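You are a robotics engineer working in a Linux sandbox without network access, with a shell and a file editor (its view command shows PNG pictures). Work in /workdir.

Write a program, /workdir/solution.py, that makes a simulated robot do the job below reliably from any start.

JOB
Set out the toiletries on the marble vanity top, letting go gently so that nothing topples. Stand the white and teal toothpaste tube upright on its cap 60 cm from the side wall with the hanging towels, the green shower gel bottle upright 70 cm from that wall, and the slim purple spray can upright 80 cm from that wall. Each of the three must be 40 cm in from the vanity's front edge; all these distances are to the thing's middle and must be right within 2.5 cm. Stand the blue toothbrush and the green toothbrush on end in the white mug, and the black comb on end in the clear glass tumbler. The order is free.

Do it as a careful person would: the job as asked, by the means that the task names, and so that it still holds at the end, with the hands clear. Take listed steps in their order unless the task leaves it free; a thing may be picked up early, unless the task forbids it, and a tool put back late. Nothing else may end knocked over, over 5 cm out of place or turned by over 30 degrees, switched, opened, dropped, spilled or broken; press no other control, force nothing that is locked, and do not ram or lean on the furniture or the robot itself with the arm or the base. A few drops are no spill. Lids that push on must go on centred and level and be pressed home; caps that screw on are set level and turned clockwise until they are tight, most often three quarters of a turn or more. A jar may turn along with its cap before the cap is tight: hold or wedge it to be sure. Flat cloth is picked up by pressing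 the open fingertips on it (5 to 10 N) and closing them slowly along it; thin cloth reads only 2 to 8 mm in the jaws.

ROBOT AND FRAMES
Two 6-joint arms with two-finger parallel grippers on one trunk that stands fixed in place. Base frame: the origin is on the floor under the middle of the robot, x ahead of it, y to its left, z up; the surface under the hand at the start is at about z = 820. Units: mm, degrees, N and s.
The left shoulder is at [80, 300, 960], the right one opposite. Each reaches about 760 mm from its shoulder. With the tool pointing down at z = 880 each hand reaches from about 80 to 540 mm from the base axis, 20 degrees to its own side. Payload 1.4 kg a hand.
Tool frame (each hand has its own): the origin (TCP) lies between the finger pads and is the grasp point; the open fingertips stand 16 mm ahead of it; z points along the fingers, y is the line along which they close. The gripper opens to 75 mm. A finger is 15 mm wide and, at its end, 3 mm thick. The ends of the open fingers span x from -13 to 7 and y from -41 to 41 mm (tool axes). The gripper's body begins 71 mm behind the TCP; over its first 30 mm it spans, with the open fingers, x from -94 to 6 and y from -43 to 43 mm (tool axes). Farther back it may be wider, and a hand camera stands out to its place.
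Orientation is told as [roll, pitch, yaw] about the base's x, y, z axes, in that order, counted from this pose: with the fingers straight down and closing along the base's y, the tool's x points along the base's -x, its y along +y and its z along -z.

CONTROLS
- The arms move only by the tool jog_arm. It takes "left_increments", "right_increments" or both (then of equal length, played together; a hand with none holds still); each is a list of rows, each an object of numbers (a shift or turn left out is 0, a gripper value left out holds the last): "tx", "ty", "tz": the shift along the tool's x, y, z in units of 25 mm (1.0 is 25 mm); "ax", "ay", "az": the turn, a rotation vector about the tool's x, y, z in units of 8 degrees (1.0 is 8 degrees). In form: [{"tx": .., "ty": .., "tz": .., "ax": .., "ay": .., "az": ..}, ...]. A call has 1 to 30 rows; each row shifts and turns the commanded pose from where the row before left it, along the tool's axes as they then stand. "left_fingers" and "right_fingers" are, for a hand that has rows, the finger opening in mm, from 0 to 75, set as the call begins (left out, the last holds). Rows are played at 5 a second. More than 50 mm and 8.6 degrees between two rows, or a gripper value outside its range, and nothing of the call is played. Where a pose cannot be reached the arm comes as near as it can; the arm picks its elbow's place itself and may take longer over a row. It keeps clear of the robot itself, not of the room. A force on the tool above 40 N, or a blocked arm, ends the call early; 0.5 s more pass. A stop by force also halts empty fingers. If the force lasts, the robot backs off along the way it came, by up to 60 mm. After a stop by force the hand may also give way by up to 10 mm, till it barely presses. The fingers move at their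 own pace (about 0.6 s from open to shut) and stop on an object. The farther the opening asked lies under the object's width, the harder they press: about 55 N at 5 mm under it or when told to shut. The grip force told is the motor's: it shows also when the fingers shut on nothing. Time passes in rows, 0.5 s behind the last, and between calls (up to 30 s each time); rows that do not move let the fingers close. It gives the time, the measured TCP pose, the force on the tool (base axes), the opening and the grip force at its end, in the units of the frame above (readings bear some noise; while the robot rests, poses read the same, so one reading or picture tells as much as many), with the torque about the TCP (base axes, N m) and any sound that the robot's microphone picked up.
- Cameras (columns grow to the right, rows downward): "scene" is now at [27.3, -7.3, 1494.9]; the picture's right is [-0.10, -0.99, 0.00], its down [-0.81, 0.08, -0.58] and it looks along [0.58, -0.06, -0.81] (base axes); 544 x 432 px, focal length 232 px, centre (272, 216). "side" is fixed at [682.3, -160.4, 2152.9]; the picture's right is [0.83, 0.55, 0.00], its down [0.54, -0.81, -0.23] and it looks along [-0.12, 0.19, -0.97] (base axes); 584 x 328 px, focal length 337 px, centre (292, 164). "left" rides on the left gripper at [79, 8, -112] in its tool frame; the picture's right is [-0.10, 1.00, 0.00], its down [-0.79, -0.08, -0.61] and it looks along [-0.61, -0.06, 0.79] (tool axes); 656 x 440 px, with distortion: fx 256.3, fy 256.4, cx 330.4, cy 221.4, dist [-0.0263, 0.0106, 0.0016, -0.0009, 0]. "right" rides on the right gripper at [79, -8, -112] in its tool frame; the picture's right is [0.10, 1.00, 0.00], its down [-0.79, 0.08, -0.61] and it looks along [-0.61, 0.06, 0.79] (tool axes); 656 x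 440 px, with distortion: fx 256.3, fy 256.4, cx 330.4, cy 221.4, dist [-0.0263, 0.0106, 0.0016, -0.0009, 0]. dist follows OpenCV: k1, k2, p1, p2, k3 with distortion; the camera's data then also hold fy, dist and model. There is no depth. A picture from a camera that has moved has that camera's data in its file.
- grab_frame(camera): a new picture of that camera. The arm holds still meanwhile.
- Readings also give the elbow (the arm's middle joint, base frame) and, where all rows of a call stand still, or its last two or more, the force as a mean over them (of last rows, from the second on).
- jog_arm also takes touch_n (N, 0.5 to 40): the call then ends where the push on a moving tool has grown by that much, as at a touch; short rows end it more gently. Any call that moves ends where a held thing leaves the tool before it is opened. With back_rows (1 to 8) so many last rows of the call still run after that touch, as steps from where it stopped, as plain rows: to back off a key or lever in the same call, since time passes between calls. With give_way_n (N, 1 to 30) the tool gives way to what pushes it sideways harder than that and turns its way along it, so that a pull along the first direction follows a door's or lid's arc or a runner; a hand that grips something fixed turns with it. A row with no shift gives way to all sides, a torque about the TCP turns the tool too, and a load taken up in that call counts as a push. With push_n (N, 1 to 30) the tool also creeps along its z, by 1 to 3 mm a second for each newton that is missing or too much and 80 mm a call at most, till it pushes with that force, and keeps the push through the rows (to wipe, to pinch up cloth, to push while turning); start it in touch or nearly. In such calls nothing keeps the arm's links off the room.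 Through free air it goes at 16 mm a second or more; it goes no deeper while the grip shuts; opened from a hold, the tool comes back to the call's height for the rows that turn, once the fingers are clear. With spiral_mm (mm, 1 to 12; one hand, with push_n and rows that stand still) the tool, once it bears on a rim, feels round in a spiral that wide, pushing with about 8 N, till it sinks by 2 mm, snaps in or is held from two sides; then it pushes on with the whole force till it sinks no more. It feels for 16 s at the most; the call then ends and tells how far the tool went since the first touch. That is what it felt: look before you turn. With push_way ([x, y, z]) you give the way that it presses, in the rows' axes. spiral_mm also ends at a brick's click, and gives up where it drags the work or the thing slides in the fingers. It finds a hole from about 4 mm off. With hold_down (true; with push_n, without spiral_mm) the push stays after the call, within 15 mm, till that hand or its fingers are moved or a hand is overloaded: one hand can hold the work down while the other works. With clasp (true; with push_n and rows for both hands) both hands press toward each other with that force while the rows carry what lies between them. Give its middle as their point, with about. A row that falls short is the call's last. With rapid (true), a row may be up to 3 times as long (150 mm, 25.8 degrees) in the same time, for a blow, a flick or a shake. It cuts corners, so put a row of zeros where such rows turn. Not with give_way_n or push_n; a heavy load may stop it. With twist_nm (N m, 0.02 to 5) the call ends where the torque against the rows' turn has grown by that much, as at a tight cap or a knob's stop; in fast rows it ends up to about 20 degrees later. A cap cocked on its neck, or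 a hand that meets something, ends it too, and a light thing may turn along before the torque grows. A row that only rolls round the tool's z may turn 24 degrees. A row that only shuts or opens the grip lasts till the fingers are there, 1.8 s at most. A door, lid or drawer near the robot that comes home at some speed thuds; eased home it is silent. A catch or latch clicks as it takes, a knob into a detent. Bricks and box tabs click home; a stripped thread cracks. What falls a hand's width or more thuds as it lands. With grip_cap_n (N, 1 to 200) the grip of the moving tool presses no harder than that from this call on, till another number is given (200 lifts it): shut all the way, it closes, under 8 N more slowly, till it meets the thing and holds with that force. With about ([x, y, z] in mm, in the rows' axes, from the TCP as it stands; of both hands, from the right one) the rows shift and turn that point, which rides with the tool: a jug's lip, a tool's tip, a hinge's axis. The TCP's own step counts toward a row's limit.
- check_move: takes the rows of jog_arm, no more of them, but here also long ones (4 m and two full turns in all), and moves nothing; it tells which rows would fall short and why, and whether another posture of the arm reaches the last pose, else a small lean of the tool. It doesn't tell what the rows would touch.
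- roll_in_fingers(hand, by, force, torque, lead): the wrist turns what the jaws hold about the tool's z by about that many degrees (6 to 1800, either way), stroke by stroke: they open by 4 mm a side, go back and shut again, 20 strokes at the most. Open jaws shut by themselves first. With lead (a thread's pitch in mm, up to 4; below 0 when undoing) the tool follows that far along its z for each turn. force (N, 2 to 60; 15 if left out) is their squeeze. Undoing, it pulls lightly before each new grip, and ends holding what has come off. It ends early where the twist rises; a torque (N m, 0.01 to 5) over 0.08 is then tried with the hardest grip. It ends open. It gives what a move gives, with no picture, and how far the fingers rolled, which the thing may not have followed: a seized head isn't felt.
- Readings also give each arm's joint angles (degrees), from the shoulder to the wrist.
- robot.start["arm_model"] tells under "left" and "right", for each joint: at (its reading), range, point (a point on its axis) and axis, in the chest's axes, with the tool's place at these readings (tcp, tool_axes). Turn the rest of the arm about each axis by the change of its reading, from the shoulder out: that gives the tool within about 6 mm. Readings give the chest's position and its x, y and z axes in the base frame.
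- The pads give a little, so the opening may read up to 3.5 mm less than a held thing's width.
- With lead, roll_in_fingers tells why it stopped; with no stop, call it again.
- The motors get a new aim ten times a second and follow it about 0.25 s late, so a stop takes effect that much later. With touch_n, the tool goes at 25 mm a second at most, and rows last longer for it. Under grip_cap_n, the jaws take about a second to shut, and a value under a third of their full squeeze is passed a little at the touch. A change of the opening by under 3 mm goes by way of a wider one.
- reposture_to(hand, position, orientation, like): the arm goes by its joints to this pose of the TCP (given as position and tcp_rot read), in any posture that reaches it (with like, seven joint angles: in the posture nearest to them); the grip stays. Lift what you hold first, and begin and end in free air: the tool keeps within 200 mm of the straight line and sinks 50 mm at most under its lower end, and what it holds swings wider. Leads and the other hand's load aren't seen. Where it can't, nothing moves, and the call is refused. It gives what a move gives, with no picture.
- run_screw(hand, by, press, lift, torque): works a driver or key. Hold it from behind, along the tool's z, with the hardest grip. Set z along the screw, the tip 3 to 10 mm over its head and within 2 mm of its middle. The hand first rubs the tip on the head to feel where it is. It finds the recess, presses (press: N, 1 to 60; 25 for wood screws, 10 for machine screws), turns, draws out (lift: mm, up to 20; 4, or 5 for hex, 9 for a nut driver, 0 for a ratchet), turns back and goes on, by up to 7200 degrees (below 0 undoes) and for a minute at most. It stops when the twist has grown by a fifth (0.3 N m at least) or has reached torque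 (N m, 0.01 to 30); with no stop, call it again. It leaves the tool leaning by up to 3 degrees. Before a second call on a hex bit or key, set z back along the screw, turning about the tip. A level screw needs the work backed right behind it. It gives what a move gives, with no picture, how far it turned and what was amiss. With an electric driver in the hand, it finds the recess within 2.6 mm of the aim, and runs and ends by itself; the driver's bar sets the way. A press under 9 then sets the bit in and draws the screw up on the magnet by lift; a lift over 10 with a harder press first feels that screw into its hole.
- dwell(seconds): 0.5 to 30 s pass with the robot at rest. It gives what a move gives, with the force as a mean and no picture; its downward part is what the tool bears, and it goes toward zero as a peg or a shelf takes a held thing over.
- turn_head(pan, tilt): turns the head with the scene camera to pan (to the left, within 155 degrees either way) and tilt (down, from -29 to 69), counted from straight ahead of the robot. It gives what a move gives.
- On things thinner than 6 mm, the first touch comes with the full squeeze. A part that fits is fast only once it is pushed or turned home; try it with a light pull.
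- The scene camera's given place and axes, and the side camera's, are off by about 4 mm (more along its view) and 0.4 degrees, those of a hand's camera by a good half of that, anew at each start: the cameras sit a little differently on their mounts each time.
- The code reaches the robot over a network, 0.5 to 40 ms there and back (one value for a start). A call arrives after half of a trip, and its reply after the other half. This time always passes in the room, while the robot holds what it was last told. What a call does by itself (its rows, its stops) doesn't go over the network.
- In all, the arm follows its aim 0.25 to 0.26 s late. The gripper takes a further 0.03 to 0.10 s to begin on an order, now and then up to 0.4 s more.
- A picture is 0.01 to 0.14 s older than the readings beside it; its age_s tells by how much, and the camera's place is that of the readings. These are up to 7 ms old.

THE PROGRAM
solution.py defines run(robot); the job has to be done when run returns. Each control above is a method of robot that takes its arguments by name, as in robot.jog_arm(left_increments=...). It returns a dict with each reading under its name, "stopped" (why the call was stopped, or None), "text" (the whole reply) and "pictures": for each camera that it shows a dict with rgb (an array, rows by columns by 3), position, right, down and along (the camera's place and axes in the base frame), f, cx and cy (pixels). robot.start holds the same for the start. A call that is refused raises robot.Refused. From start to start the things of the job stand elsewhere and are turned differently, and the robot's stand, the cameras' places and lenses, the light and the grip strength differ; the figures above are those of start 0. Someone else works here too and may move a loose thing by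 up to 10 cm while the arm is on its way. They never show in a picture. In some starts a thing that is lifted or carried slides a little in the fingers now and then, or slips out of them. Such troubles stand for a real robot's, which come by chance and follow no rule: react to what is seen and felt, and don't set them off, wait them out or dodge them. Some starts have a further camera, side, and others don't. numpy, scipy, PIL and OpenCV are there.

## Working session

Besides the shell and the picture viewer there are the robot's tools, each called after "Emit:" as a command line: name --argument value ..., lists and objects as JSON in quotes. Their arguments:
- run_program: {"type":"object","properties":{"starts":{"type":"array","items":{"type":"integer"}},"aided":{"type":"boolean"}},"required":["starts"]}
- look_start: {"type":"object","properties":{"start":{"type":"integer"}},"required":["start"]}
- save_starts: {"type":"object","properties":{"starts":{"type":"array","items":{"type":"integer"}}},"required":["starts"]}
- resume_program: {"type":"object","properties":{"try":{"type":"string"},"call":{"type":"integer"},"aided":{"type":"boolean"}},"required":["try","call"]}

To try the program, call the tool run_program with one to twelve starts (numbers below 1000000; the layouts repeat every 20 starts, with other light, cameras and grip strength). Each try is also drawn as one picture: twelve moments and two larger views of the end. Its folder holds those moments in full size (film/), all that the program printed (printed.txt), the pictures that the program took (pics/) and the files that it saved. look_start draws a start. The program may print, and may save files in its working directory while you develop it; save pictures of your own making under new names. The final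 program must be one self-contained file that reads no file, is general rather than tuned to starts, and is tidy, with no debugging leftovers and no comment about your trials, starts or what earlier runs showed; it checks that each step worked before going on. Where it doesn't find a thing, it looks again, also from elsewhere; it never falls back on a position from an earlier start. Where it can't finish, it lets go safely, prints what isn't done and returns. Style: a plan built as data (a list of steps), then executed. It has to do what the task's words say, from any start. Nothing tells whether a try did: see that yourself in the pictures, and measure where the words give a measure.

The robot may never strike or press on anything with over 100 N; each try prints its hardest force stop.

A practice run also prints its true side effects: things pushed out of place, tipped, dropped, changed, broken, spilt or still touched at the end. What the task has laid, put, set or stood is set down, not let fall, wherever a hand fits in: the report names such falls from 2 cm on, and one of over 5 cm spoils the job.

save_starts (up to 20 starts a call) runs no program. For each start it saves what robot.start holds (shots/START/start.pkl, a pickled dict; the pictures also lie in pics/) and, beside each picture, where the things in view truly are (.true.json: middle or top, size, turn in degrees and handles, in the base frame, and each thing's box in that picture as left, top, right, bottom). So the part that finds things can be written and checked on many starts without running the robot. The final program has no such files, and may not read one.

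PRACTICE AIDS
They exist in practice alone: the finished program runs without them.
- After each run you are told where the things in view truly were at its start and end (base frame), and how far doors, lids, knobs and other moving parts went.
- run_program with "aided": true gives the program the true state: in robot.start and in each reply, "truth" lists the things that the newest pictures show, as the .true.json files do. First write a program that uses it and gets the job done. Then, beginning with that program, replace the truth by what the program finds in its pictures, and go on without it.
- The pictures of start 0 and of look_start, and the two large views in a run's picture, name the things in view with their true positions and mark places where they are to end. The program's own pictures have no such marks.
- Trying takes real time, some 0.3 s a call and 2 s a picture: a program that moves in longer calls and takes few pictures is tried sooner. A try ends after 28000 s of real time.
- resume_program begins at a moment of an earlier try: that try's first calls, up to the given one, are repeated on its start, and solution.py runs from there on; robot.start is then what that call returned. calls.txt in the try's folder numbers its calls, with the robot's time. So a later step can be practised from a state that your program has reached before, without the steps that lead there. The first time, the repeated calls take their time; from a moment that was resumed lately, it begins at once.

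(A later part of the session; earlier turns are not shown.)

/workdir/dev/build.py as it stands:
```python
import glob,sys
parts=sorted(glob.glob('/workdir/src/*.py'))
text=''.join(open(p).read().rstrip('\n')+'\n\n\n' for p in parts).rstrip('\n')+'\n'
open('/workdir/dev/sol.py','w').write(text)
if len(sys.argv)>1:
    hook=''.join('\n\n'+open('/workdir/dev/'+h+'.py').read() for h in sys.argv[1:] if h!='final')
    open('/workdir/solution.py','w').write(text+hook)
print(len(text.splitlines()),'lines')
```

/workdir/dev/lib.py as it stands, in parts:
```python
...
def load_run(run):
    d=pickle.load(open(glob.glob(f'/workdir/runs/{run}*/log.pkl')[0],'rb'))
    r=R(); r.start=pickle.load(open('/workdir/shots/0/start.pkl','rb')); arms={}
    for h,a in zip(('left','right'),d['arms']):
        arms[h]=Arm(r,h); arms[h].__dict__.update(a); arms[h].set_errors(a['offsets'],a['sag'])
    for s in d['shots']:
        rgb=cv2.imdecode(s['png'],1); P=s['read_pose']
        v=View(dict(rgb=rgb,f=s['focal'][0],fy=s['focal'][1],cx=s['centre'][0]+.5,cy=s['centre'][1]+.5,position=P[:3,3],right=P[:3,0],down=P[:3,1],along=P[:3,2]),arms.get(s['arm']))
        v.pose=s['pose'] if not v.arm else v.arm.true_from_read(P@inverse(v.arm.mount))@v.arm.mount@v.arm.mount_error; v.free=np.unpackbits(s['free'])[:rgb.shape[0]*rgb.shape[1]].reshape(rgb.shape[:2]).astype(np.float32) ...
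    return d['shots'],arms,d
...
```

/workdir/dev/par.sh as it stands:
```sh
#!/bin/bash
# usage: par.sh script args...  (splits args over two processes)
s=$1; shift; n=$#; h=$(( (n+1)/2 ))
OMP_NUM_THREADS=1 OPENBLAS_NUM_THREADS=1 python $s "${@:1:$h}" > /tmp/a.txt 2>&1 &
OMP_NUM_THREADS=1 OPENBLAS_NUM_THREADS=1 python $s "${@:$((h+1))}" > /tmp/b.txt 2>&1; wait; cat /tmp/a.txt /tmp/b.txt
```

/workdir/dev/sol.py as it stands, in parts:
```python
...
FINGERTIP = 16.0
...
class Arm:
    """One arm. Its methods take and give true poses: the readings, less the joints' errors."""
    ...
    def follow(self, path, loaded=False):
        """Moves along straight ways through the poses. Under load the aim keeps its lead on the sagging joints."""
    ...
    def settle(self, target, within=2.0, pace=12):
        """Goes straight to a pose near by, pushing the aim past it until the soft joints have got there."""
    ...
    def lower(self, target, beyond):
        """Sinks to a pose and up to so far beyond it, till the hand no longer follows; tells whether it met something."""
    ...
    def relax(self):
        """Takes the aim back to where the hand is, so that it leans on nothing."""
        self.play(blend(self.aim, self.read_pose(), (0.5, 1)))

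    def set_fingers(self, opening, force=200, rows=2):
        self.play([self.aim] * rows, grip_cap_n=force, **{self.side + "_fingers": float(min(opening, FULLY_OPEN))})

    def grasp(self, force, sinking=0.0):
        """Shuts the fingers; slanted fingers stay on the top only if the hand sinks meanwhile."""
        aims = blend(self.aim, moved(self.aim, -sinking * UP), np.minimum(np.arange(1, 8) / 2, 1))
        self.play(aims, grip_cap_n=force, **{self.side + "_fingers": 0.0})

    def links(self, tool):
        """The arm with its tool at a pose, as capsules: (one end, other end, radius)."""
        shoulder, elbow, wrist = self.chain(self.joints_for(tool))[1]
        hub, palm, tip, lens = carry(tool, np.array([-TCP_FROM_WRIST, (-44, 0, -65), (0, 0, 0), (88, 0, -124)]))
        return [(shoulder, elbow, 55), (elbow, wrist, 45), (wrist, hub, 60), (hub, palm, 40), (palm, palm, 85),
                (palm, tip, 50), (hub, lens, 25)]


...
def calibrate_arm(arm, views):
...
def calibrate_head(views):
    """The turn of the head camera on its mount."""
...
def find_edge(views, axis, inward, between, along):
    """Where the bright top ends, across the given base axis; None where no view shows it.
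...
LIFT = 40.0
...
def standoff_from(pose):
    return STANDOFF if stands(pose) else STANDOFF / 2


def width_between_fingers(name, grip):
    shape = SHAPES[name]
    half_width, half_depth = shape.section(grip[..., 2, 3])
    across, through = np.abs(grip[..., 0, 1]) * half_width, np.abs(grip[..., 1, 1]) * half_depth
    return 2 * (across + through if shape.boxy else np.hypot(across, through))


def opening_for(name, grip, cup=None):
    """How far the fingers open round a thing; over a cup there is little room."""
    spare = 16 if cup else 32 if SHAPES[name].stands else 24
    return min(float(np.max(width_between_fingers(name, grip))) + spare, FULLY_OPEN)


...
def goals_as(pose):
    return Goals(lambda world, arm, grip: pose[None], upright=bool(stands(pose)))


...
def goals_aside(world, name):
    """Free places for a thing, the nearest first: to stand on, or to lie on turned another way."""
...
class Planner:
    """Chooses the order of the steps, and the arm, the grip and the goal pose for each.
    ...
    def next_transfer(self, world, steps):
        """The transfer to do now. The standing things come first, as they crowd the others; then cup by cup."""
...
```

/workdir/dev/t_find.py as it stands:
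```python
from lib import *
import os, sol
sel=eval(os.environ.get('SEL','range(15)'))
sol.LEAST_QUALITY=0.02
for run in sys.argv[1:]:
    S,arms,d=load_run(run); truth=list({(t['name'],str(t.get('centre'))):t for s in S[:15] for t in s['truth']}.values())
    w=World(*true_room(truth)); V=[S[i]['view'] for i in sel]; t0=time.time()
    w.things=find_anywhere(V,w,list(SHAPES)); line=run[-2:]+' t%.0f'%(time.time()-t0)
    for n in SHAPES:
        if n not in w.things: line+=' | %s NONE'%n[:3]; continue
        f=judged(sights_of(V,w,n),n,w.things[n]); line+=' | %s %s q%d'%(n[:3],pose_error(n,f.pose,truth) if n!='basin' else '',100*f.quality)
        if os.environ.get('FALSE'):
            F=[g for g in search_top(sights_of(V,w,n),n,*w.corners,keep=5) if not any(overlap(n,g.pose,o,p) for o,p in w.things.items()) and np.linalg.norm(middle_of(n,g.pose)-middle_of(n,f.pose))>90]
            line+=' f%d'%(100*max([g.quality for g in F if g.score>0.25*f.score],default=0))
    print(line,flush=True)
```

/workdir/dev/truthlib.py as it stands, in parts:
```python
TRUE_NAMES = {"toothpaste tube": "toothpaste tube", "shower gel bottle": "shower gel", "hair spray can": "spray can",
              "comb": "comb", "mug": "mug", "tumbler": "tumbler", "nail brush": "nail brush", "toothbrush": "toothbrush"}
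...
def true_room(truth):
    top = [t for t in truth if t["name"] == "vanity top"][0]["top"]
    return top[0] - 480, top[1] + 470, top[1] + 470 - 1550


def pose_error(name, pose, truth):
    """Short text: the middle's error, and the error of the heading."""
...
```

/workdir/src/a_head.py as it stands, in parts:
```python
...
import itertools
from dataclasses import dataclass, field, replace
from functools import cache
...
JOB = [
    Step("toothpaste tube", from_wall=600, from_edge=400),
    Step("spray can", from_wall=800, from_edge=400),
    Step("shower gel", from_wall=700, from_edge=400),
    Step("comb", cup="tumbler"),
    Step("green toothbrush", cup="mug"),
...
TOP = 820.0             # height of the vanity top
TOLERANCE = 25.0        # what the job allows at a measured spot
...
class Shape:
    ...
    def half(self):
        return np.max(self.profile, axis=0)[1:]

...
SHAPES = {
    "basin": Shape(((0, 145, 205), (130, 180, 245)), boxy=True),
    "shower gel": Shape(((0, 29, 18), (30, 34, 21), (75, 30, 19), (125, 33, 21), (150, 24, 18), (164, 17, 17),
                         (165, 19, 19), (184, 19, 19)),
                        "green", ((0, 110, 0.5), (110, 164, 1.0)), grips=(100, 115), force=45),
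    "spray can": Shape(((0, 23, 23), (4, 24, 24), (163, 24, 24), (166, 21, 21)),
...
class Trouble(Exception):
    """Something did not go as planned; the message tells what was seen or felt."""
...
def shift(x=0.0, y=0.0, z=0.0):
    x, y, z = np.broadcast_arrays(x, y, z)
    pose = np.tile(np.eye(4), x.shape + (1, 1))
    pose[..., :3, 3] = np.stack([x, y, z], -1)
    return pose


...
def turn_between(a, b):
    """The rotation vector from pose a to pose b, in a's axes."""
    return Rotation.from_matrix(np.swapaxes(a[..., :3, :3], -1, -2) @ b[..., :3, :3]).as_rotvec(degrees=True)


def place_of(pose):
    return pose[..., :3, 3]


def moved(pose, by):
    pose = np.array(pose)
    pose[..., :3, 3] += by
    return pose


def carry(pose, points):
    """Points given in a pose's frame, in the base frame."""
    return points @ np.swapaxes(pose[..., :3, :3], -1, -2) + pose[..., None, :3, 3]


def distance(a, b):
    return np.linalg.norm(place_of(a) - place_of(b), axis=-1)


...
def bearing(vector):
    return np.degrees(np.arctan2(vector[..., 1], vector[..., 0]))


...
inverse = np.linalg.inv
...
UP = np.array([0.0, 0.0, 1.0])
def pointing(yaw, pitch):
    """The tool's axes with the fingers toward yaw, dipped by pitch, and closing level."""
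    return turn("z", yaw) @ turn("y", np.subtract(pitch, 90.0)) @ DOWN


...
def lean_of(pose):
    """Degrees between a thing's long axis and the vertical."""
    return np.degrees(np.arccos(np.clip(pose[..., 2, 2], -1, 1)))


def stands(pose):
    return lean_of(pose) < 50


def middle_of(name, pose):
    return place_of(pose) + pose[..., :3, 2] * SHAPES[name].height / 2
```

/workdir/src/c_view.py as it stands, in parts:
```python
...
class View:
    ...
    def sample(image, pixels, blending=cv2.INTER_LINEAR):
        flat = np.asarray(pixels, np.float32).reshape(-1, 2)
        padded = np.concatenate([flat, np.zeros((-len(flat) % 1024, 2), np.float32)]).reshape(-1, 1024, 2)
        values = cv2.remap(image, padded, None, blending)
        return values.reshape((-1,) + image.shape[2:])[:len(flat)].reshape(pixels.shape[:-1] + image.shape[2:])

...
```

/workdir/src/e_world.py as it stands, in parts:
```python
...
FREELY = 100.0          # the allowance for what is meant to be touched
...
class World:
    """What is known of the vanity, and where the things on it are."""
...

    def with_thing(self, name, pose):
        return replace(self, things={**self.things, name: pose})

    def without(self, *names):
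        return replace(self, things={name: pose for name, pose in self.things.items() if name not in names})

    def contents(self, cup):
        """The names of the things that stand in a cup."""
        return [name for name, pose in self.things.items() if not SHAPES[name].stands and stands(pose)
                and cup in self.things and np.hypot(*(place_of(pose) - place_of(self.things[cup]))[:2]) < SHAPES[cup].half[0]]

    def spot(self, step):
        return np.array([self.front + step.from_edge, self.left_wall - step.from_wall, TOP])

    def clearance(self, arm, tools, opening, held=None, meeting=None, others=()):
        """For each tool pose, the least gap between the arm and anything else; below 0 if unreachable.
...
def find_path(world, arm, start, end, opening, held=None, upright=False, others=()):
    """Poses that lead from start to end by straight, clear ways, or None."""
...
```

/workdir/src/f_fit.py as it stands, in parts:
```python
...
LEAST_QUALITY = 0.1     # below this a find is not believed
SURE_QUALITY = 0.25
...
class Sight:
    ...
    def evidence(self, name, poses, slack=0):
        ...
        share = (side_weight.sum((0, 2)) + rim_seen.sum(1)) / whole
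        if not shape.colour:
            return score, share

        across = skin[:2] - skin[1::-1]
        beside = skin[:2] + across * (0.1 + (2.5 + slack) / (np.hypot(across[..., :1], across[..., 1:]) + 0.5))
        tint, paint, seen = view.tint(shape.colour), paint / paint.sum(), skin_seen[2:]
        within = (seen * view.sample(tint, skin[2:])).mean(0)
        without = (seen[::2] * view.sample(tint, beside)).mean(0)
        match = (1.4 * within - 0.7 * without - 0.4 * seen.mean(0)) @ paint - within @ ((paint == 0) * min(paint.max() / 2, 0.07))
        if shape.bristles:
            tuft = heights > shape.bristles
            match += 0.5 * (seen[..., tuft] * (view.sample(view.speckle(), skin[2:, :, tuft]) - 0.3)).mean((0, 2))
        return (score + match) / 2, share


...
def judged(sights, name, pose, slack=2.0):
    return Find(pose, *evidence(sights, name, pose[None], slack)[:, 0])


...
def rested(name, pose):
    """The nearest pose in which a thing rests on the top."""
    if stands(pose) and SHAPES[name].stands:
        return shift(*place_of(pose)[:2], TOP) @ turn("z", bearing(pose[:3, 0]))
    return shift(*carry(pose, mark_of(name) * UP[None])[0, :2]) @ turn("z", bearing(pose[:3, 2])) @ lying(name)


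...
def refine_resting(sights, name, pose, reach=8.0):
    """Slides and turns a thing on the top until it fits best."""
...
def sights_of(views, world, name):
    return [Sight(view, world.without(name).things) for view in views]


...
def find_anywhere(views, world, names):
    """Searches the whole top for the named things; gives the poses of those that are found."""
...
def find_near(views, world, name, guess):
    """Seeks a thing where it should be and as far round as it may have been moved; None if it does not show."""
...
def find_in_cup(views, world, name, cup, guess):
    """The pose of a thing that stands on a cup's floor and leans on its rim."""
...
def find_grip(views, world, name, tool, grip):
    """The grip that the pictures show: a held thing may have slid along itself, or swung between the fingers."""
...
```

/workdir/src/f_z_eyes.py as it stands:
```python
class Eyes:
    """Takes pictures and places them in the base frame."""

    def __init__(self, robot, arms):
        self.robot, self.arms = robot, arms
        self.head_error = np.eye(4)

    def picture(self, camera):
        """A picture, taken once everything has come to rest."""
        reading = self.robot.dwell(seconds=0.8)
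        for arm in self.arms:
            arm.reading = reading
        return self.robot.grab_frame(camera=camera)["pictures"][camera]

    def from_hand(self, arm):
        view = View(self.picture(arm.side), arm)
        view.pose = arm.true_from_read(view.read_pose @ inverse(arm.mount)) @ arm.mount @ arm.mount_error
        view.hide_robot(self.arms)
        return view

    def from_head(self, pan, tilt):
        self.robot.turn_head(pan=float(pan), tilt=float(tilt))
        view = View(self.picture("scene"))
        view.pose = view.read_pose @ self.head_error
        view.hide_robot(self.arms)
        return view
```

View /workdir/pics/a.png

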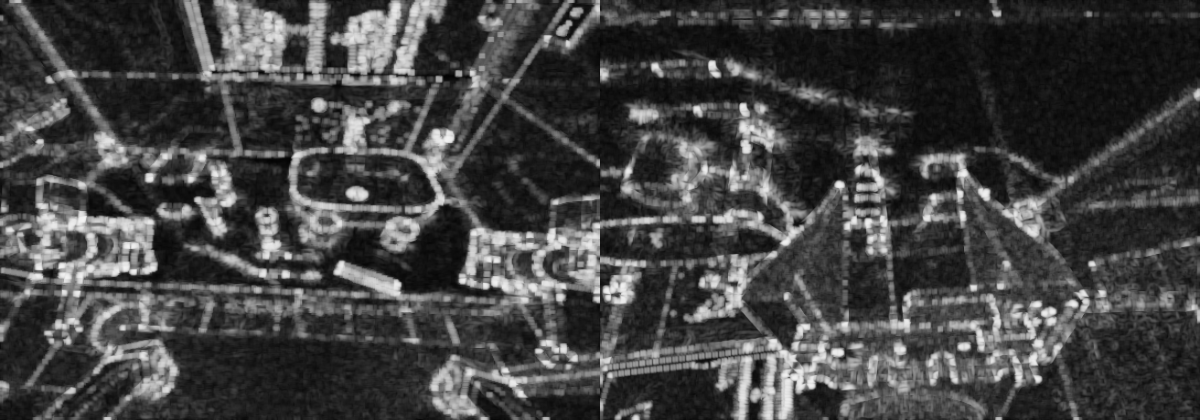

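```bash
cd /workdir/dev; FALSE=1 SEL='(2,3,4,10,14)' ./par.sh t_find.py 007_start{21,25,26,27,28,31,33,34} | sed 's/,-3 / /g; s/,0 / /g'; FALSE=1 ./par.sh t_find.py 007_start{21,27,28,31} | sed 's/,-3 / /g; s/,0 / /g'
```

```text
21 t13 | bas  q37 f0 | sho -8,-3 y-11 q34 f19 | spr 4,3 q37 f19 | too 0,0 y6 q28 f0 | mug -33,-213 q35 f13 | tum 37,217 q22 f10 | nai 5,5 y7 q60 f28 | com 0,1 a1 q65 f0 | gre 0,3 a2 q30 f12 | blu 0,4 a1 q59 f32
25 t12 | bas  q32 f0 | sho 2,1 y1 q45 f23 | spr -3,-2 q51 f34 | too -1,-2 y0 q37 f19 | mug 2,1 q39 f12 | tum 2,2 q28 f12 | nai -193,-347 y-42 q34 f75 | com 1,-1 a1 q48 f0 | gre -1,2 a0 q43 f0 | blu -1,2 a0 q58 f32
26 t12 | bas  q33 f0 | sho -10,-1 y-15 q43 f33 | spr -6,2 q56 f36 | too -3,2 y3 q65 f0 | mug -2,3 q52 f17 | tum -2,3 q26 f9 | nai 2,8 y13 q63 f29 | com -3,-1 a0 q52 f0 | gre -4,4 a0 q36 f0 | blu -6,1 a1 q57 f20
27 t13 | bas  q26 f0 | sho 0,1 y-8 q46 f20 | spr 3,1 q47 f24 | too -3,3 y18 q28 f0 | mug 2,0 q41 f10 | tum -2,-2 q28 f9 | nai -192,-389 y-41 q37 f54 | com 1,-1 a2 q52 f0 | gre 2,4 a2 q44 f0 | blu 0,2 a2 q55 f31
28 t13 | bas  q31 f0 | sho 3,-2 y-4 q42 f23 | spr 53,24,-59 t90/0 q38 f0 | too 3,1 y-3 q20 f0 | mug 1,0 q35 f0 | tum -3,-2 q34 f17 | nai -190,-418 y-41 q43 f56 | com 7,2 a0 q26 f7 | gre 5,-1 a3 q33 f20 | blu 4,2 a1 q50 f27
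31 t12 | bas  q36 f0 | sho -1,-2 y-5 q39 f15 | spr 2,-2 q39 f12 | too 0,-2 y4 q51 f0 | mug 2,-5 q36 f10 | tum 3,-3 q40 f0 | nai 3,-2 y9 q63 f34 | com 2,-5 a0 q57 f0 | gre 1 a1 q48 f0 | blu 1,-1 a0 q60 f21
33 t11 | bas  q29 f0 | sho -1,-2 y-4 q46 f27 | spr 3,1 q63 f21 | too 0,1 y1 q69 f23 | mug 3,1 q55 f23 | tum -1,0 q23 f0 | nai -193,-501 y-35 q37 f53 | com 23,33 a2 q32 f10 | gre 2 a1 q50 f27 | blu 1,5 a0 q66 f20
34 t14 | bas  q34 f0 | sho -5,-2 y-10 q43 f21 | spr 2,1 q46 f0 | too 0,1 y1 q56 f0 | mug 1,0 q41 f13 | tum -4,2 q25 f13 | nai 4,4 y6 q63 f30 | com -2,-1 a1 q80 f0 | gre -1,-2 a0 q47 f0 | blu 0,3 a0 q62 f22
21 t35 | bas  q32 f0 | sho -6,-1 y8 q32 f12 | spr -4,0 q38 f0 | too -2,-1 y5 q26 f0 | mug -2,2 q34 f0 | tum -3,3 q30 f11 | nai 5,4 y7 q58 f21 | com -4,1 a0 q62 f0 | gre -2,5 a0 q36 f0 | blu -1,4 a0 q60 f30
27 t37 | bas  q22 f0 | sho 0,1 y-10 q44 f12 | spr 1,0 q50 f0 | too -2,2 y2 q24 f0 | mug 1,0 q52 f0 | tum -2,-2 q34 f0 | nai 6,5 y7 q57 f33 | com -1,0 a0 q60 f0 | gre 0,3 a1 q47 f0 | blu 0,2 a1 q55 f24
28 t35 | bas  q28 f0 | sho 1,1 y8 q40 f15 | spr 3,-1 q35 f21 | too -2,0 y-1 q22 f0 | mug 0,1 q43 f0 | tum -4,-2 q32 f8 | nai 3,4 y7 q64 f33 | com 0,-1 a0 q38 f0 | gre -1,2 a0 q31 f0 | blu 0,2 a0 q42 f19
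31 t37 | bas  q32 f0 | sho 0,-3 y-5 q38 f0 | spr 3,-3 q43 f0 | too 1,-4 y3 q52 f0 | mug 1,-1 q48 f0 | tum -1,2 q39 f13 | nai 5,4 y2 q60 f34 | com 2,-4 a0 q65 f0 | gre 1,-1 a0 q48 f0 | blu 1,-1 a1 q57 f29
```

```bash
cd /workdir; python - <<'E'
p='src/f_fit.py'; s=open(p).read()
s=s.replace("without = (seen[::2] * view.sample(tint, beside)).mean(0)","without = (seen[::2] * view.sample(tint, beside)).max(0)")
s=s.replace("(1.4 * within - 0.7 * without","(1.4 * within - 0.8 * without")
open(p,'w').write(s)

p='src/f_z_eyes.py'; s=open(p).read()
s=s.rstrip('\n')+'''

    def from_elsewhere(self, arm, place):
        """Views of a place at which an arm works: from the head, and from the other hand if that faces it."""
        views = [self.from_head(bearing(place), 48)]
        for other in self.arms:
            right, down, along = carry(inverse(other.pose @ other.mount), place[None])[0]
            if other is not arm and abs(right) < 1.15 * along and abs(down) < 0.8 * along:
                views.append(self.from_hand(other))
        return views
'''
open(p,'w').write(s)

p='src/e_world.py'; s=open(p).read()
s=s.replace('''    def with_thing(self, name, pose):
        return replace(self, things={**self.things, name: pose})
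''','''    def with_thing(self, name, pose):
        """The world with a thing at a new pose; what stands in a cup goes with it."""
        along = {inner: moved(self.things[inner], place_of(pose) - place_of(self.things[name])) for inner in self.contents(name)}
        return replace(self, things={**self.things, **along, name: pose})
''')
a=s.index('    def contents(self'); b=s.index('    def spot(self')
s=s[:a]+'''    def cup_of(self, name):
        """The name of the cup in which a thing stands, or None."""
        pose = self.things.get(name)
        if pose is not None and not SHAPES[name].stands and stands(pose):
            for cup, at in self.things.items():
                if SHAPES[cup].floor and np.hypot(*(place_of(pose) - place_of(at))[:2]) < SHAPES[cup].half[0]:
                    return cup
        return None

    def contents(self, cup):
        return [name for name in self.things if cup and self.cup_of(name) == cup]

'''+s[b:]
open(p,'w').write(s)
E
cat > src/h_work.py <<'E'
# ---------------------------------------------------------------- doing the job

WALL_LOOKS = [(55, 35), (35, 40)]               # the head's pan and tilt
TOP_LOOKS = [(25, 48), (-22, 50), (3, 48)]
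MOST_TRANSFERS = 40
MOST_TROUBLES = 5                               # with one thing


class Worker:
    """Does the job's steps one by one, and checks each."""

    def __init__(self, robot):
        self.arms = [Arm(robot, "left"), Arm(robot, "right")]
        self.eyes = Eyes(robot, self.arms)
        self.planners = [Planner(self.arms), Planner(self.arms, bold=True)]
        self.world = None
        self.grip = None                        # the tool's pose in the frame of the thing that it holds
        self.troubles = Counter()

    # -------- looking

    def get_bearings(self):
        """Parks the arms, calibrates them and the head, measures the vanity and finds the things."""
        views = [self.eyes.from_head(*look) for look in WALL_LOOKS]
        for arm in self.arms:
            arm.follow([moved(arm.pose, 95 * UP), arm.rest])
        views += [self.eyes.from_head(*look) for look in TOP_LOOKS]
        self.eyes.head_error = calibrate_head(views)
        self.measure_vanity(views)
        for arm in self.arms:
            own = self.tour(arm)
            calibrate_arm(arm, own)
            views += own
        self.measure_vanity(views)
        self.world.things.update(find_anywhere(views, self.world, list(SHAPES)))

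    def tour(self, arm):
        """Views of the top from a hand that goes round high above it, and back to rest."""
        s = arm.sign
        poses = [shift(270, 210 * s, 1050) @ pointing(-25 * s, 74), shift(330, 210 * s, 1110) @ pointing(-40 * s, 35),
                 shift(380, 330 * s, 1140) @ pointing(0, 15)]
        if s > 0:
            beside_wall = shift(self.world.front + 60, self.world.left_wall - 300, 1080)
            poses += [beside_wall @ pointing(55, 48), moved(beside_wall, (-100, 0, 0)) @ pointing(50, 60)]
        views = []
        for pose in poses + [arm.rest]:
            arm.follow([pose])
            views.append(self.eyes.from_hand(arm))
        return views

    def measure_vanity(self, views):
        front = find_edge(views, 0, 1, (150, 550), (-400, 600))
        if front is None:
            raise Trouble("the vanity's front edge is not to be seen")
        left = find_edge(views, 1, -1, (650, 1300), (front + 30, front + 600))
        right = find_edge(views, 1, 1, (-1000, -450), (front + 20, front + 400))
        if left is None:
            raise Trouble("the wall with the towels is not to be seen")
        self.world = World(front, left, -480 if right is None else right)

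    def survey(self):
        """Parks the arms and checks where everything is. What is not plainly in its place is sought from all round."""
        self.park(*self.arms)
        views = [self.eyes.from_head(*look) for look in TOP_LOOKS] + [self.eyes.from_hand(arm) for arm in self.arms]
        if self.confirm(views, SHAPES):
            views += [view for arm in self.arms for view in self.tour(arm)]
            doubtful = self.confirm(views, SHAPES)
            found = find_anywhere(views, self.world, list(doubtful))
            for name, before in doubtful.items():
                now = judged(sights_of(views, self.world, name), name, found[name]) if name in found else None
                if now and (before is None or now.score > 1.3 * before.score + 0.3 * now.seen * bool(self.world.cup_of(name))):
                    self.world = self.world.with_thing(name, now.pose)
                elif before and before.quality < LEAST_QUALITY and SHAPES[name].grips and not self.world.cup_of(name):
                    self.world = self.world.without(name)

    def confirm(self, views, names):
        """Refines the poses of things that show where they should be. Gives the others, with their best fits there."""
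        doubtful = {}
        for name in names:
            find, cup = None, self.world.cup_of(name)
            if cup:
                find = find_in_cup(views, self.world, name, cup, self.world.things[name])
            elif name in self.world.things:
                find = refine_resting(sights_of(views, self.world, name), name, rested(name, self.world.things[name]))
            if find and find.quality > (LEAST_QUALITY if cup or name == "basin" else SURE_QUALITY):
                self.world = self.world.with_thing(name, find.pose)
            else:
                doubtful[name] = find
        return doubtful

    def locate(self, arm, name, guess):
        """Looks for a thing on the top from a hand close by; where that leaves doubt, from elsewhere too."""
        views = [self.eyes.from_hand(arm)]
        find = find_near(views, self.world, name, guess)
        if find is None or find.quality < SURE_QUALITY or distance(find.pose, guess) > 20:
            views += self.eyes.from_elsewhere(arm, middle_of(name, guess))
            find = find_near(views, self.world, name, guess)
        if find is None:
            raise Trouble(f"the {name} does not show where it should be")
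        self.world = self.world.with_thing(name, find.pose)
        return find.pose

    def locate_cup(self, views, cup):
        """Checks that a cup still stands in its place, and how its contents lean."""
        inside = self.world.contents(cup)
        find = find_near(views, self.world.without(*inside), cup, self.world.things[cup])
        if find is None:
            raise Trouble(f"the {cup} does not show where it should be")
        if distance(find.pose, self.world.things[cup]) > 9:
            self.world = self.world.with_thing(cup, find.pose)
        self.confirm(views, inside)

    # -------- moving

    def travel(self, arm, target, held=None):
        """Goes to a pose by a clear way; held names what the hand carries."""
        others = [link for other in self.arms if other is not arm for link in other.links(other.pose)]
        load = held and (held, inverse(self.grip))
        upright = bool(held) and lean_of(arm.pose @ load[1]) < 15 and lean_of(target @ load[1]) < 5
        path = find_path(self.world, arm, arm.pose, target, arm.opening, load, upright, others)
        if path is None:
            raise Trouble(f"no clear way for the {arm.side} arm")
        arm.follow(path, loaded=bool(held))

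    def park(self, *arms):
        for arm in arms:
            if distance(arm.pose, arm.rest) > 40:
                self.travel(arm, arm.rest)

    def back_off(self, arm, name):
        """Draws the open hand straight back from a thing, as far as there is room."""
        way = arm.pose @ shift(z=-np.linspace(0.2, 1, 5) * standoff_from(self.world.things[name]))
        room = self.world.without(name).clearance(arm, way, arm.opening, meeting=dict.fromkeys([*SHAPES, "top"], FREELY))
        arm.settle(way[max(np.cumprod(room > -3).sum() - 1, 0)], within=12)

    # -------- picking and placing

    def take(self, move):
        """Grasps a thing and lifts it; does not if the thing turns out to have been moved."""
        arm, name, planned = move.arm, move.thing, move.start @ move.grip
        opening = opening_for(name, move.grip)
        arm.set_fingers(opening)
        self.travel(arm, planned @ shift(z=-standoff_from(move.start)))
        arm.settle(planned @ shift(z=-standoff_from(move.start)), within=6)
        pose = self.locate(arm, name, move.start)
        tool = pose @ move.grip
        if distance(tool, planned) > 18 or np.linalg.norm(turn_between(tool, planned)) > (20 if stands(pose) else 10):
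            return
        if stands(pose):
            tool = moved(planned, place_of(pose) - place_of(move.start))
            arm.settle(tool @ shift(z=-60), within=3)
            arm.settle(tool)
            arm.grasp(SHAPES[name].force)
        else:
            slant = abs(tool[2, 1]) * opening / 2
            arm.settle(moved(tool, (12 + slant) * UP))
            arm.lower(tool, 14 if tool[2, 3] < TOP + FINGERTIP + 3 else 0)
            arm.grasp(SHAPES[name].force, slant)
        grip = inverse(pose) @ arm.pose
        self.grip = grip @ shift(y=(inverse(grip) @ shift(z=grip[2, 3]))[1, 3])
        self.check_grip(arm, name)
        arm.settle(moved(arm.pose, LIFT * UP), within=6, pace=8)
        self.check_grip(arm, name)

    def holds(self, arm, name):
        width = width_between_fingers(name, self.grip)
        return max(0.35 * width - 3, 1.0) < arm.opening < width + 14

    def check_grip(self, arm, name):
        if not self.holds(arm, name):
            raise Trouble(f"the fingers stand at {arm.opening:.0f} mm and do not hold the {name}")

    def line_up(self, arm, name, goals, goal):
        """Brings a held thing over its goal, and sees that grip and cup are as thought. Gives the goal."""
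        for _ in range(4):
            above = moved(goal, goals.height_to_clear * UP) @ self.grip
            self.travel(arm, above, name)
            arm.settle(above, within=4)
            self.check_grip(arm, name)
            views = [self.eyes.from_hand(arm), *self.eyes.from_elsewhere(arm, place_of(goal))]
            grip, cup_before = self.grip, self.world.things.get(goals.cup)
            self.grip = find_grip(views, self.world, name, arm.pose, grip)
            self.world = self.world.with_thing(name, arm.pose @ inverse(self.grip))
            if goals.cup:
                self.locate_cup(views[1:], goals.cup)
            if self.world.things.get(goals.cup) is cup_before and np.linalg.norm(turn_between(grip, self.grip)) < 4 \
                    and distance(grip, self.grip) < 8:
                return goal
            best = self.best_goal(arm, name, goals)
            if best is None:
                raise Trouble(f"the {name} cannot be set down as it is held now")
            goal = best
        return goal

    def best_goal(self, arm, name, goals):
        bests = (planner.best_goal(self.world, arm, name, self.grip, goals) for planner in self.planners)
        return next((best[0] for best in bests if best), None)

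    def put(self, arm, name, goals, goal):
        """Carries a held thing to its goal, sets it down by feel and lets go."""
        for too_high in (10, 16, 22):
            goal = self.line_up(arm, name, goals, goal)
            above = moved(goal, goals.height_to_clear * UP) @ self.grip
            arm.settle(above, within=2.5)
            if not arm.lower(goal @ self.grip, 25):
                raise Trouble(f"the {name} meets nothing to stand on")
            self.check_grip(arm, name)
            if arm.pose[2, 3] - (goal @ self.grip)[2, 3] < too_high:
                return self.let_go(arm, name, goals.cup)
            arm.settle(above, within=6)
        raise Trouble(f"the {name} meets something before it is down")

    def let_go(self, arm, name, cup=None):
        """Opens the hand gently, draws it back and looks how the thing has come to rest."""
        pose, opening = arm.pose @ inverse(self.grip), opening_for(name, self.grip, cup)
        arm.relax()
        arm.set_fingers(arm.opening + 6, SHAPES[name].force, rows=3)
        arm.set_fingers(opening, rows=3)
        self.grip, self.world = None, self.world.with_thing(name, pose)
        self.back_off(arm, name)
        if not cup:
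            self.locate(arm, name, pose)
        elif self.confirm([self.eyes.from_hand(arm), *self.eyes.from_elsewhere(arm, place_of(pose))], self.world.contents(cup)):
            raise Trouble(f"the {name} does not show plainly in the {cup}")

    def recover(self, move):
        """Frees the hand: what it still holds is set down where there is room, at best where it came from."""
        arm, name = move.arm, move.thing
        if self.grip is not None:
            self.world = self.world.with_thing(name, move.start)
            for goals in [goals_as(move.start), *goals_aside(self.world, name)[:12]]:
                if self.grip is not None and self.holds(arm, name) and (goal := self.best_goal(arm, name, goals)) is not None:
                    with suppress(Trouble):
                        self.put(arm, name, goals, goal)
        if self.grip is not None:
            if self.holds(arm, name):
                arm.lower(moved(arm.pose, (TOP - arm.pose[2, 3]) * UP), 0)
            self.world = self.world.with_thing(name, rested(name, arm.pose @ inverse(self.grip)))
            self.grip = None
            arm.set_fingers(opening_for(name, move.grip))
            self.back_off(arm, name)

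    def carry_out(self, move):
        try:
            self.park(*(arm for arm in self.arms if arm is not move.arm))
            self.take(move)
            if self.grip is not None:
                self.put(move.arm, move.thing, move.goals, move.goal)
        except Trouble as trouble:
            print(f"Trouble with the {move.thing}: {trouble}.")
            self.troubles[move.thing] += 1
            with suppress(Trouble):
                self.recover(move)
            self.survey()

    # -------- the job

    def is_done(self, step):
        if step.cup:
            return self.world.cup_of(step.thing) == step.cup
        pose = self.world.things.get(step.thing)
        return pose is not None and stands(pose) and np.abs(place_of(pose) - self.world.spot(step))[:2].max() < TOLERANCE / 2

    def can_try(self, step):
        return (not self.is_done(step) and self.troubles[step.thing] < MOST_TROUBLES and not self.world.cup_of(step.thing)
                and all(name in self.world.things for name in (step.thing, step.cup) if name))

    def work_through(self, steps):
        """Does what is left of the steps, until a fresh look at the whole top shows nothing more to do."""
        surveyed = False
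        for _ in range(MOST_TRANSFERS):
            left = [step for step in steps if self.can_try(step)]
            move = next(filter(None, (planner.next_transfer(self.world, left) for planner in self.planners)), None)
            if move:
                self.carry_out(move)
            elif surveyed:
                return
            else:
                self.survey()
            surveyed = not move
        self.park(*self.arms)


def run(robot):
    worker = Worker(robot)
    try:
        worker.get_bearings()
        worker.work_through(JOB)
    except Trouble as trouble:
        print(f"Stopped: {trouble}.")
    left = [step.thing for step in JOB if worker.world is None or not worker.is_done(step)]
    print("Not done: " + ", ".join(left) + "." if left else "All six things are in their places.")
E
sed -i 's/^from dataclasses import/from collections import Counter\nfrom contextlib import suppress\nfrom dataclasses import/' src/a_head.py
cat > dev/log.py <<'E'
import pickle, time, traceback
np.set_printoptions(precision=1, suppress=True, linewidth=200)
LOG, SHOTS, STATE = open("log.txt", "w"), [], {"truth": [], "now": [], "t": 0, "n": 0, "last": {}}
_print = print


def say(*a):
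    _print("%4.0f #%d" % (STATE["t"], STATE["n"]), *a, file=LOG, flush=True)


def print(*a):
    say("PRINT", *a)
    _print(*a)


def ints(v):
    return ",".join("%d" % round(x) for x in np.ravel(v))


class Proxy:
    def __init__(self, robot):
        self._r, self.start, self.Refused = robot, robot.start, robot.Refused

    def __getattr__(self, name):
        def call(**kw):
            r = getattr(self._r, name)(**kw)
            STATE["t"] = r.get("t", STATE["t"])
            STATE["n"] += 1
            if name == "jog_arm":
                STATE["now"] = []
            if name == "grab_frame":
                STATE["truth"] = r.get("truth", [])
                STATE["now"] = STATE["now"] + STATE["truth"]
                for t in STATE["truth"]:
                    if t["name"] in TRUE_NAMES and t["name"] != "toothbrush":
                        old = STATE["last"].get(t["name"])
                        if old and t["name"] in ("mug", "tumbler", "nail brush") and np.linalg.norm(np.subtract(old["centre"], t["centre"])) > 3:
                            say("   ** moved", t["name"], old["centre"], t["centre"])
                        STATE["last"][t["name"]] = t
            odd = {k: v for k, v in r.items() if any(w in k for w in ("sound", "heard", "reach")) or (k == "stopped" and v)}
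            if odd:
                say("   !!", name, odd)
            if name == "jog_arm" and not odd and any(w in r["text"] for w in ("thud", "click", "slip", "left the")):
                say("   !!text", r["text"][-300:])
            return r
        return call


def spy(cls, name, after):
    old = cls[name] if isinstance(cls, dict) else getattr(cls, name)

    def new(*a, **k):
        out = old(*a, **k)
        after(out, *a, **k)
        return out
    cls.__setitem__(name, new) if isinstance(cls, dict) else setattr(cls, name, new)


def keep_view(view, self, *a):
    w = STATE.get("worker")
    view.index = len(SHOTS)
    SHOTS.append(dict(png=cv2.imencode(".png", view.rgb)[1], free=np.packbits(view.free > 0.5), focal=view.focal, centre=view.centre, pose=view.pose,
                      read_pose=view.read_pose, arm=view.arm and view.arm.side, truth=STATE["truth"], t=STATE["t"], n=STATE["n"],
                      tools=[(a.pose, a.opening) for a in self.arms]))


FITS = []


def note(kind, views, world, name, pose, text, **more):
    FITS.append(dict(kind=kind, views=[v.index for v in views], world=dict(world.__dict__), name=name, pose=pose, **more))
    truth = [t for v in views[::-1] for t in SHOTS[v.index]["truth"]]
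    say("   %s[%d] %s" % (kind, len(FITS) - 1, name[:5]), "v%d" % len(views), "NONE" if pose is None else "err " + pose_error(name, pose, truth), text)


def grip_note(out, views, world, name, tool, grip):
    truth = [t for v in views for t in SHOTS[v.index]["truth"]]
    note("grip", views, world, name, tool @ inverse(out), "was " + pose_error(name, tool @ inverse(grip), truth), tool=tool, grip=grip)


def all_note(out, views, world, names):
    truth = [t for v in views for t in SHOTS[v.index]["truth"]]
    FITS.append(dict(kind="all", views=[v.index for v in views], world=dict(world.__dict__), names=names))
    if any(t["name"] == "vanity top" for t in truth):
        say("room", ints(np.array([world.front, world.left_wall, world.right_wall]) - true_room(truth)))
    say("   all[%d]" % (len(FITS) - 1), " | ".join(n[:3] + " " + (pose_error(n, out[n], truth) if n in out else "NONE") for n in names if n != "basin"))


G = globals()
spy(Eyes, "from_hand", keep_view)
spy(Eyes, "from_head", keep_view)
spy(G, "find_near", lambda out, views, world, name, guess: note("near", views, world, name, out and out.pose, out and "q%d s%.1f d%d" % (100 * out.quality, out.seen, distance(out.pose, guess)), guess=guess))
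spy(G, "find_in_cup", lambda out, views, world, name, cup, guess: note("cup", views, world, name, out.pose, "q%d s%.1f" % (100 * out.quality, out.seen), guess=guess, cup=cup))
spy(G, "find_grip", grip_note)
spy(G, "find_anywhere", all_note)
spy(Worker, "confirm", lambda out, s, views, names: out and say("   doubtful", {n: f and round(float(f.quality), 2) for n, f in out.items()}))
spy(Arm, "lower", lambda out, s, t, b: say("   lower", out, "miss", ints(place_of(s.pose) - place_of(t)), ints(turn_between(t, s.pose)), "lag", ints(place_of(s.read_pose()) - place_of(s.aim))))
spy(Arm, "grasp", lambda out, s, *a: say("   grasp", s.opening, "z%.0f" % s.pose[2, 3]))
spy(Arm, "settle", lambda out, s, t, **k: say("   settle miss", ints(place_of(s.pose) - place_of(t)), ints(turn_between(t, s.pose))) if distance(s.pose, t) > 2 + k.get("within", 2) else None)
_carry_out, _init, _run = Worker.carry_out, Worker.__init__, run


def carry_out(self, m):
    a, b = m.start @ m.grip, m.goal @ m.grip
    say("MOVE", m.thing, m.arm.side, "%.0f/%.0f" % (m.ease, m.merit), ints(place_of(a)), "%d/%d" % (bearing(a[:3, 2]), lean_of(a) - 90), "->", ints(place_of(b)), "%d/%d" % (bearing(b[:3, 2]), lean_of(b) - 90), m.goals.cup)
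    return _carry_out(self, m)


def init(self, robot):
    STATE["worker"] = self
    _init(self, robot)


Worker.carry_out, Worker.__init__ = carry_out, init


def run(robot):
    t0 = time.time()
    try:
        _run(Proxy(robot))
    except Exception:
        say(traceback.format_exc())
        _print(traceback.format_exc()[-400:])
    w = STATE["worker"]
    say("END real %.0f s" % (time.time() - t0))
    arms = [dict(offsets=a.offsets, sag=a.sag, mount=a.mount, mount_error=a.mount_error) for a in w.arms]
    pickle.dump(dict(shots=SHOTS, fits=FITS, arms=arms, head_error=w.eyes.head_error, world=w.world and dict(w.world.__dict__)), open("log.pkl", "wb"))
E
python - <<'E'
p='/workdir/dev/lib.py'; s=open(p).read()
s=s.replace("v.pose=s['pose'] if not v.arm","v.pose=(P@d['head_error'] if 'head_error' in d else s['pose']) if not v.arm")
open(p,'w').write(s)
E
python dev/build.py truthlib log; python -c "import solution" && rm -f log.txt
```

```text
1691 lines
```

Emit:
run_program --starts '[20,41]' --aided true

```text
start 20: the program ran to its end; ended at 1045 s after 766 calls; force stops 0; side effects: none; picture: runs/008_start20/film.png
truly, at the start (base frame, mm): shower gel bottle middle [736.0, 210.0, 908.0], turned 0.0 degrees; vanity top top [880.0, 480.0, 820.0], turned -90.0 degrees; hair spray can middle [620.0, 66.0, 897.0], turned 64.0 degrees; toothpaste tube middle [597.0, 241.0, 902.0], turned 164.0 degrees; toothbrush middle [520.0, 23.0, 828.0], turned -90.0 degrees; mug middle [616.0, -53.0, 867.0], turned 30.0 degrees; toothbrush middle [450.0, 23.0, 828.0], turned -90.0 degrees; comb middle [445.0, -203.0, 822.0], turned 66.0 degrees; tumbler middle [577.0, -358.0, 866.0], turned -27.0 degrees; right vanity drawer middle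 [516.0, -278.0, 732.0], slid to 0.0 (shut 0.0, open 300.0); middle vanity drawer middle [517.0, 260.0, 733.0], slid to 0.0 (shut 0.0, open 300.0); lid middle [620.0, 66.0, 964.0], turned 64.0 degrees; nail brush middle [700.0, 453.0, 837.0], turned -90.0 degrees; shower gel bottle flip lid middle [736.0, 210.0, 1000.0], turned to -0.0 degrees (shut 0.0, open 150.0); door lever middle [125.0, -619.0, 972.0], turned to -0.0 degrees (shut 0.0, open 35.0)
truly, at the end (base frame, mm): shower gel bottle middle [577.0, 190.0, 908.0], turned -2.0 degrees; vanity top top [880.0, 480.0, 820.0], turned -90.0 degrees; hair spray can middle [620.0, 66.0, 897.0], turned 64.0 degrees; toothpaste tube middle [807.0, 355.0, 902.0], turned -173.0 degrees; toothbrush middle [620.0, -56.0, 908.0], turned 8.0 degrees; mug middle [616.0, -53.0, 867.0], turned 30.0 degrees; toothbrush middle [585.0, -87.0, 919.0], turned -122.0 degrees; comb middle [601.0, -358.0, 906.0], turned 0.0 degrees; tumbler middle [577.0, -358.0, 866.0], turned -27.0 degrees; door lever middle [125.0, -619.0, 972.0], turned to -0.0 degrees (shut 0.0, open 35.0); shower gel bottle flip lid middle [577.0, 190.0, 1000.0], turned to -0.0 degrees (shut 0.0, open 150.0); right vanity drawer middle [516.0, -278.0, 732.0], slid to 0.0 (shut 0.0, open 300.0); middle vanity drawer middle [517.0, 260.0, 733.0], slid to 0.0 (shut 0.0, open 300.0)
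truly, parts that move: right vanity drawer slides from 0 (shut) to 300 (open) mm: 0 at the start, 0 to 0 on the way, 0 at the end; middle vanity drawer slides from 0 (shut) to 300 (open) mm: 0 at the start, 0 to 0 on the way, 0 at the end; shower gel bottle flip lid turns from 0 (shut) to 150 (open) degrees: -0 at the start, -0 to 0.3 on the way, -0 at the end; door lever turns from 0 (shut) to 35 (open) degrees: -0 at the start, -0 to -0 on the way, -0 at the end; light switch turns from -5 (shut) to 5 (open) degrees: 5 at the start, 5 to 5 on the way, 5 at the end; fan switch turns from -5 (shut) to 5 (open) degrees: -5 at the start, -5 to -5 on the way, -5 at the end; latch bolt slides from 0 (shut) to 14 (open) mm: -0 at the start, -0 to -0 on the way, -0 at the end; left vanity drawer slides from 0 (shut) to 220 (open) mm: 0 at the start, 0 to 0 on the way, 0 at the end
Trouble with the shower gel: the left hand stays 39 mm short of its aim.
Trouble with the shower gel: the left hand stays 38 mm short of its aim.
Trouble with the shower gel: the left hand stays 39 mm short of its aim.
Trouble with the shower gel: the left hand stays 39 mm short of its aim.
Trouble with the shower gel: the left hand stays 38 mm short of its aim.
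Trouble with the green toothbrush: the green toothbrush does not show where it should be.
Not done: spray can, shower gel.

start 41: the program ran to its end; ended at 162 s after 108 calls; force stops 0; side effects: none; picture: runs/008_start41/film.png
truly, at the start (base frame, mm): shower gel bottle middle [672.0, 329.0, 908.0], turned 0.0 degrees; vanity top top [830.0, 530.0, 820.0], turned -90.0 degrees; hair spray can middle [588.0, 65.0, 897.0], turned -43.0 degrees; toothpaste tube middle [582.0, 161.0, 902.0], turned 112.0 degrees; toothbrush middle [470.0, -10.0, 828.0], turned -90.0 degrees; mug middle [564.0, -120.0, 867.0], turned 95.0 degrees; toothbrush middle [400.0, -10.0, 828.0], turned -90.0 degrees; comb middle [388.0, -223.0, 822.0], turned -70.0 degrees; tumbler middle [536.0, -354.0, 866.0], turned -102.0 degrees; middle vanity drawer middle [467.0, 310.0, 733.0], slid to 0.0 (shut 0.0, open 300.0); right vanity drawer middle [466.0, -228.0, 732.0], slid to 0.0 (shut 0.0, open 300.0); nail brush middle [650.0, 420.0, 837.0], turned -90.0 degrees; shower gel bottle flip lid middle [672.0, 329.0, 1000.0], turned to -0.0 degrees (shut 0.0, open 150.0); lid middle [588.0, 65.0, 964.0], turned -43.0 degrees; door lever middle [75.0, -569.0, 972.0], turned to -0.0 degrees (shut 0.0, open 35.0)
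truly, at the end (base frame, mm): shower gel bottle middle [674.0, 322.0, 908.0], turned 11.0 degrees; vanity top top [830.0, 530.0, 820.0], turned -90.0 degrees; hair spray can middle [588.0, 65.0, 897.0], turned -43.0 degrees; toothpaste tube middle [582.0, 161.0, 902.0], turned 112.0 degrees; toothbrush middle [470.0, -10.0, 828.0], turned -90.0 degrees; mug middle [564.0, -120.0, 867.0], turned 95.0 degrees; toothbrush middle [400.0, -10.0, 828.0], turned -90.0 degrees; comb middle [388.0, -223.0, 822.0], turned -70.0 degrees; tumbler middle [536.0, -354.0, 866.0], turned -102.0 degrees; door lever middle [75.0, -569.0, 972.0], turned to -0.0 degrees (shut 0.0, open 35.0); shower gel bottle flip lid middle [674.0, 322.0, 1000.0], turned to -0.0 degrees (shut 0.0, open 150.0); lid middle [588.0, 65.0, 964.0], turned -43.0 degrees; light switch middle [339.0, -540.0, 1392.0], turned to 5.0 degrees (shut -5.0, open 5.0); fan switch middle [377.0, -540.0, 1392.0], turned to -5.0 degrees (shut -5.0, open 5.0); nail brush middle [650.0, 420.0, 837.0], turned -90.0 degrees; middle vanity drawer middle [467.0, 310.0, 733.0], slid to 0.0 (shut 0.0, open 300.0)
truly, parts that move: middle vanity drawer slides from 0 (shut) to 300 (open) mm: 0 at the start, 0 to 0 on the way, 0 at the end; right vanity drawer slides from 0 (shut) to 300 (open) mm: 0 at the start, 0 to 0 on the way, 0 at the end; shower gel bottle flip lid turns from 0 (shut) to 150 (open) degrees: -0 at the start, -0 to -0 on the way, -0 at the end; door lever turns from 0 (shut) to 35 (open) degrees: -0 at the start, -0 to -0 on the way, -0 at the end; light switch turns from -5 (shut) to 5 (open) degrees: 5 at the start, 5 to 5 on the way, 5 at the end; fan switch turns from -5 (shut) to 5 (open) degrees: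 -5 at the start, -5 to -5 on the way, -5 at the end; left vanity drawer slides from 0 (shut) to 220 (open) mm: 0 at the start, 0 to 0 on the way, 0 at the end; latch bolt slides from 0 (shut) to 14 (open) mm: -0 at the start, -0 to -0 on the way, -0 at the end
Trouble with the shower gel: the left hand stays 38 mm short of its aim.
Stopped: the left arm refused to move: row 13 steps farther than a row can; nothing moved.
Not done: toothpaste tube, spray can, shower gel, comb, green toothbrush, blue toothbrush.
```

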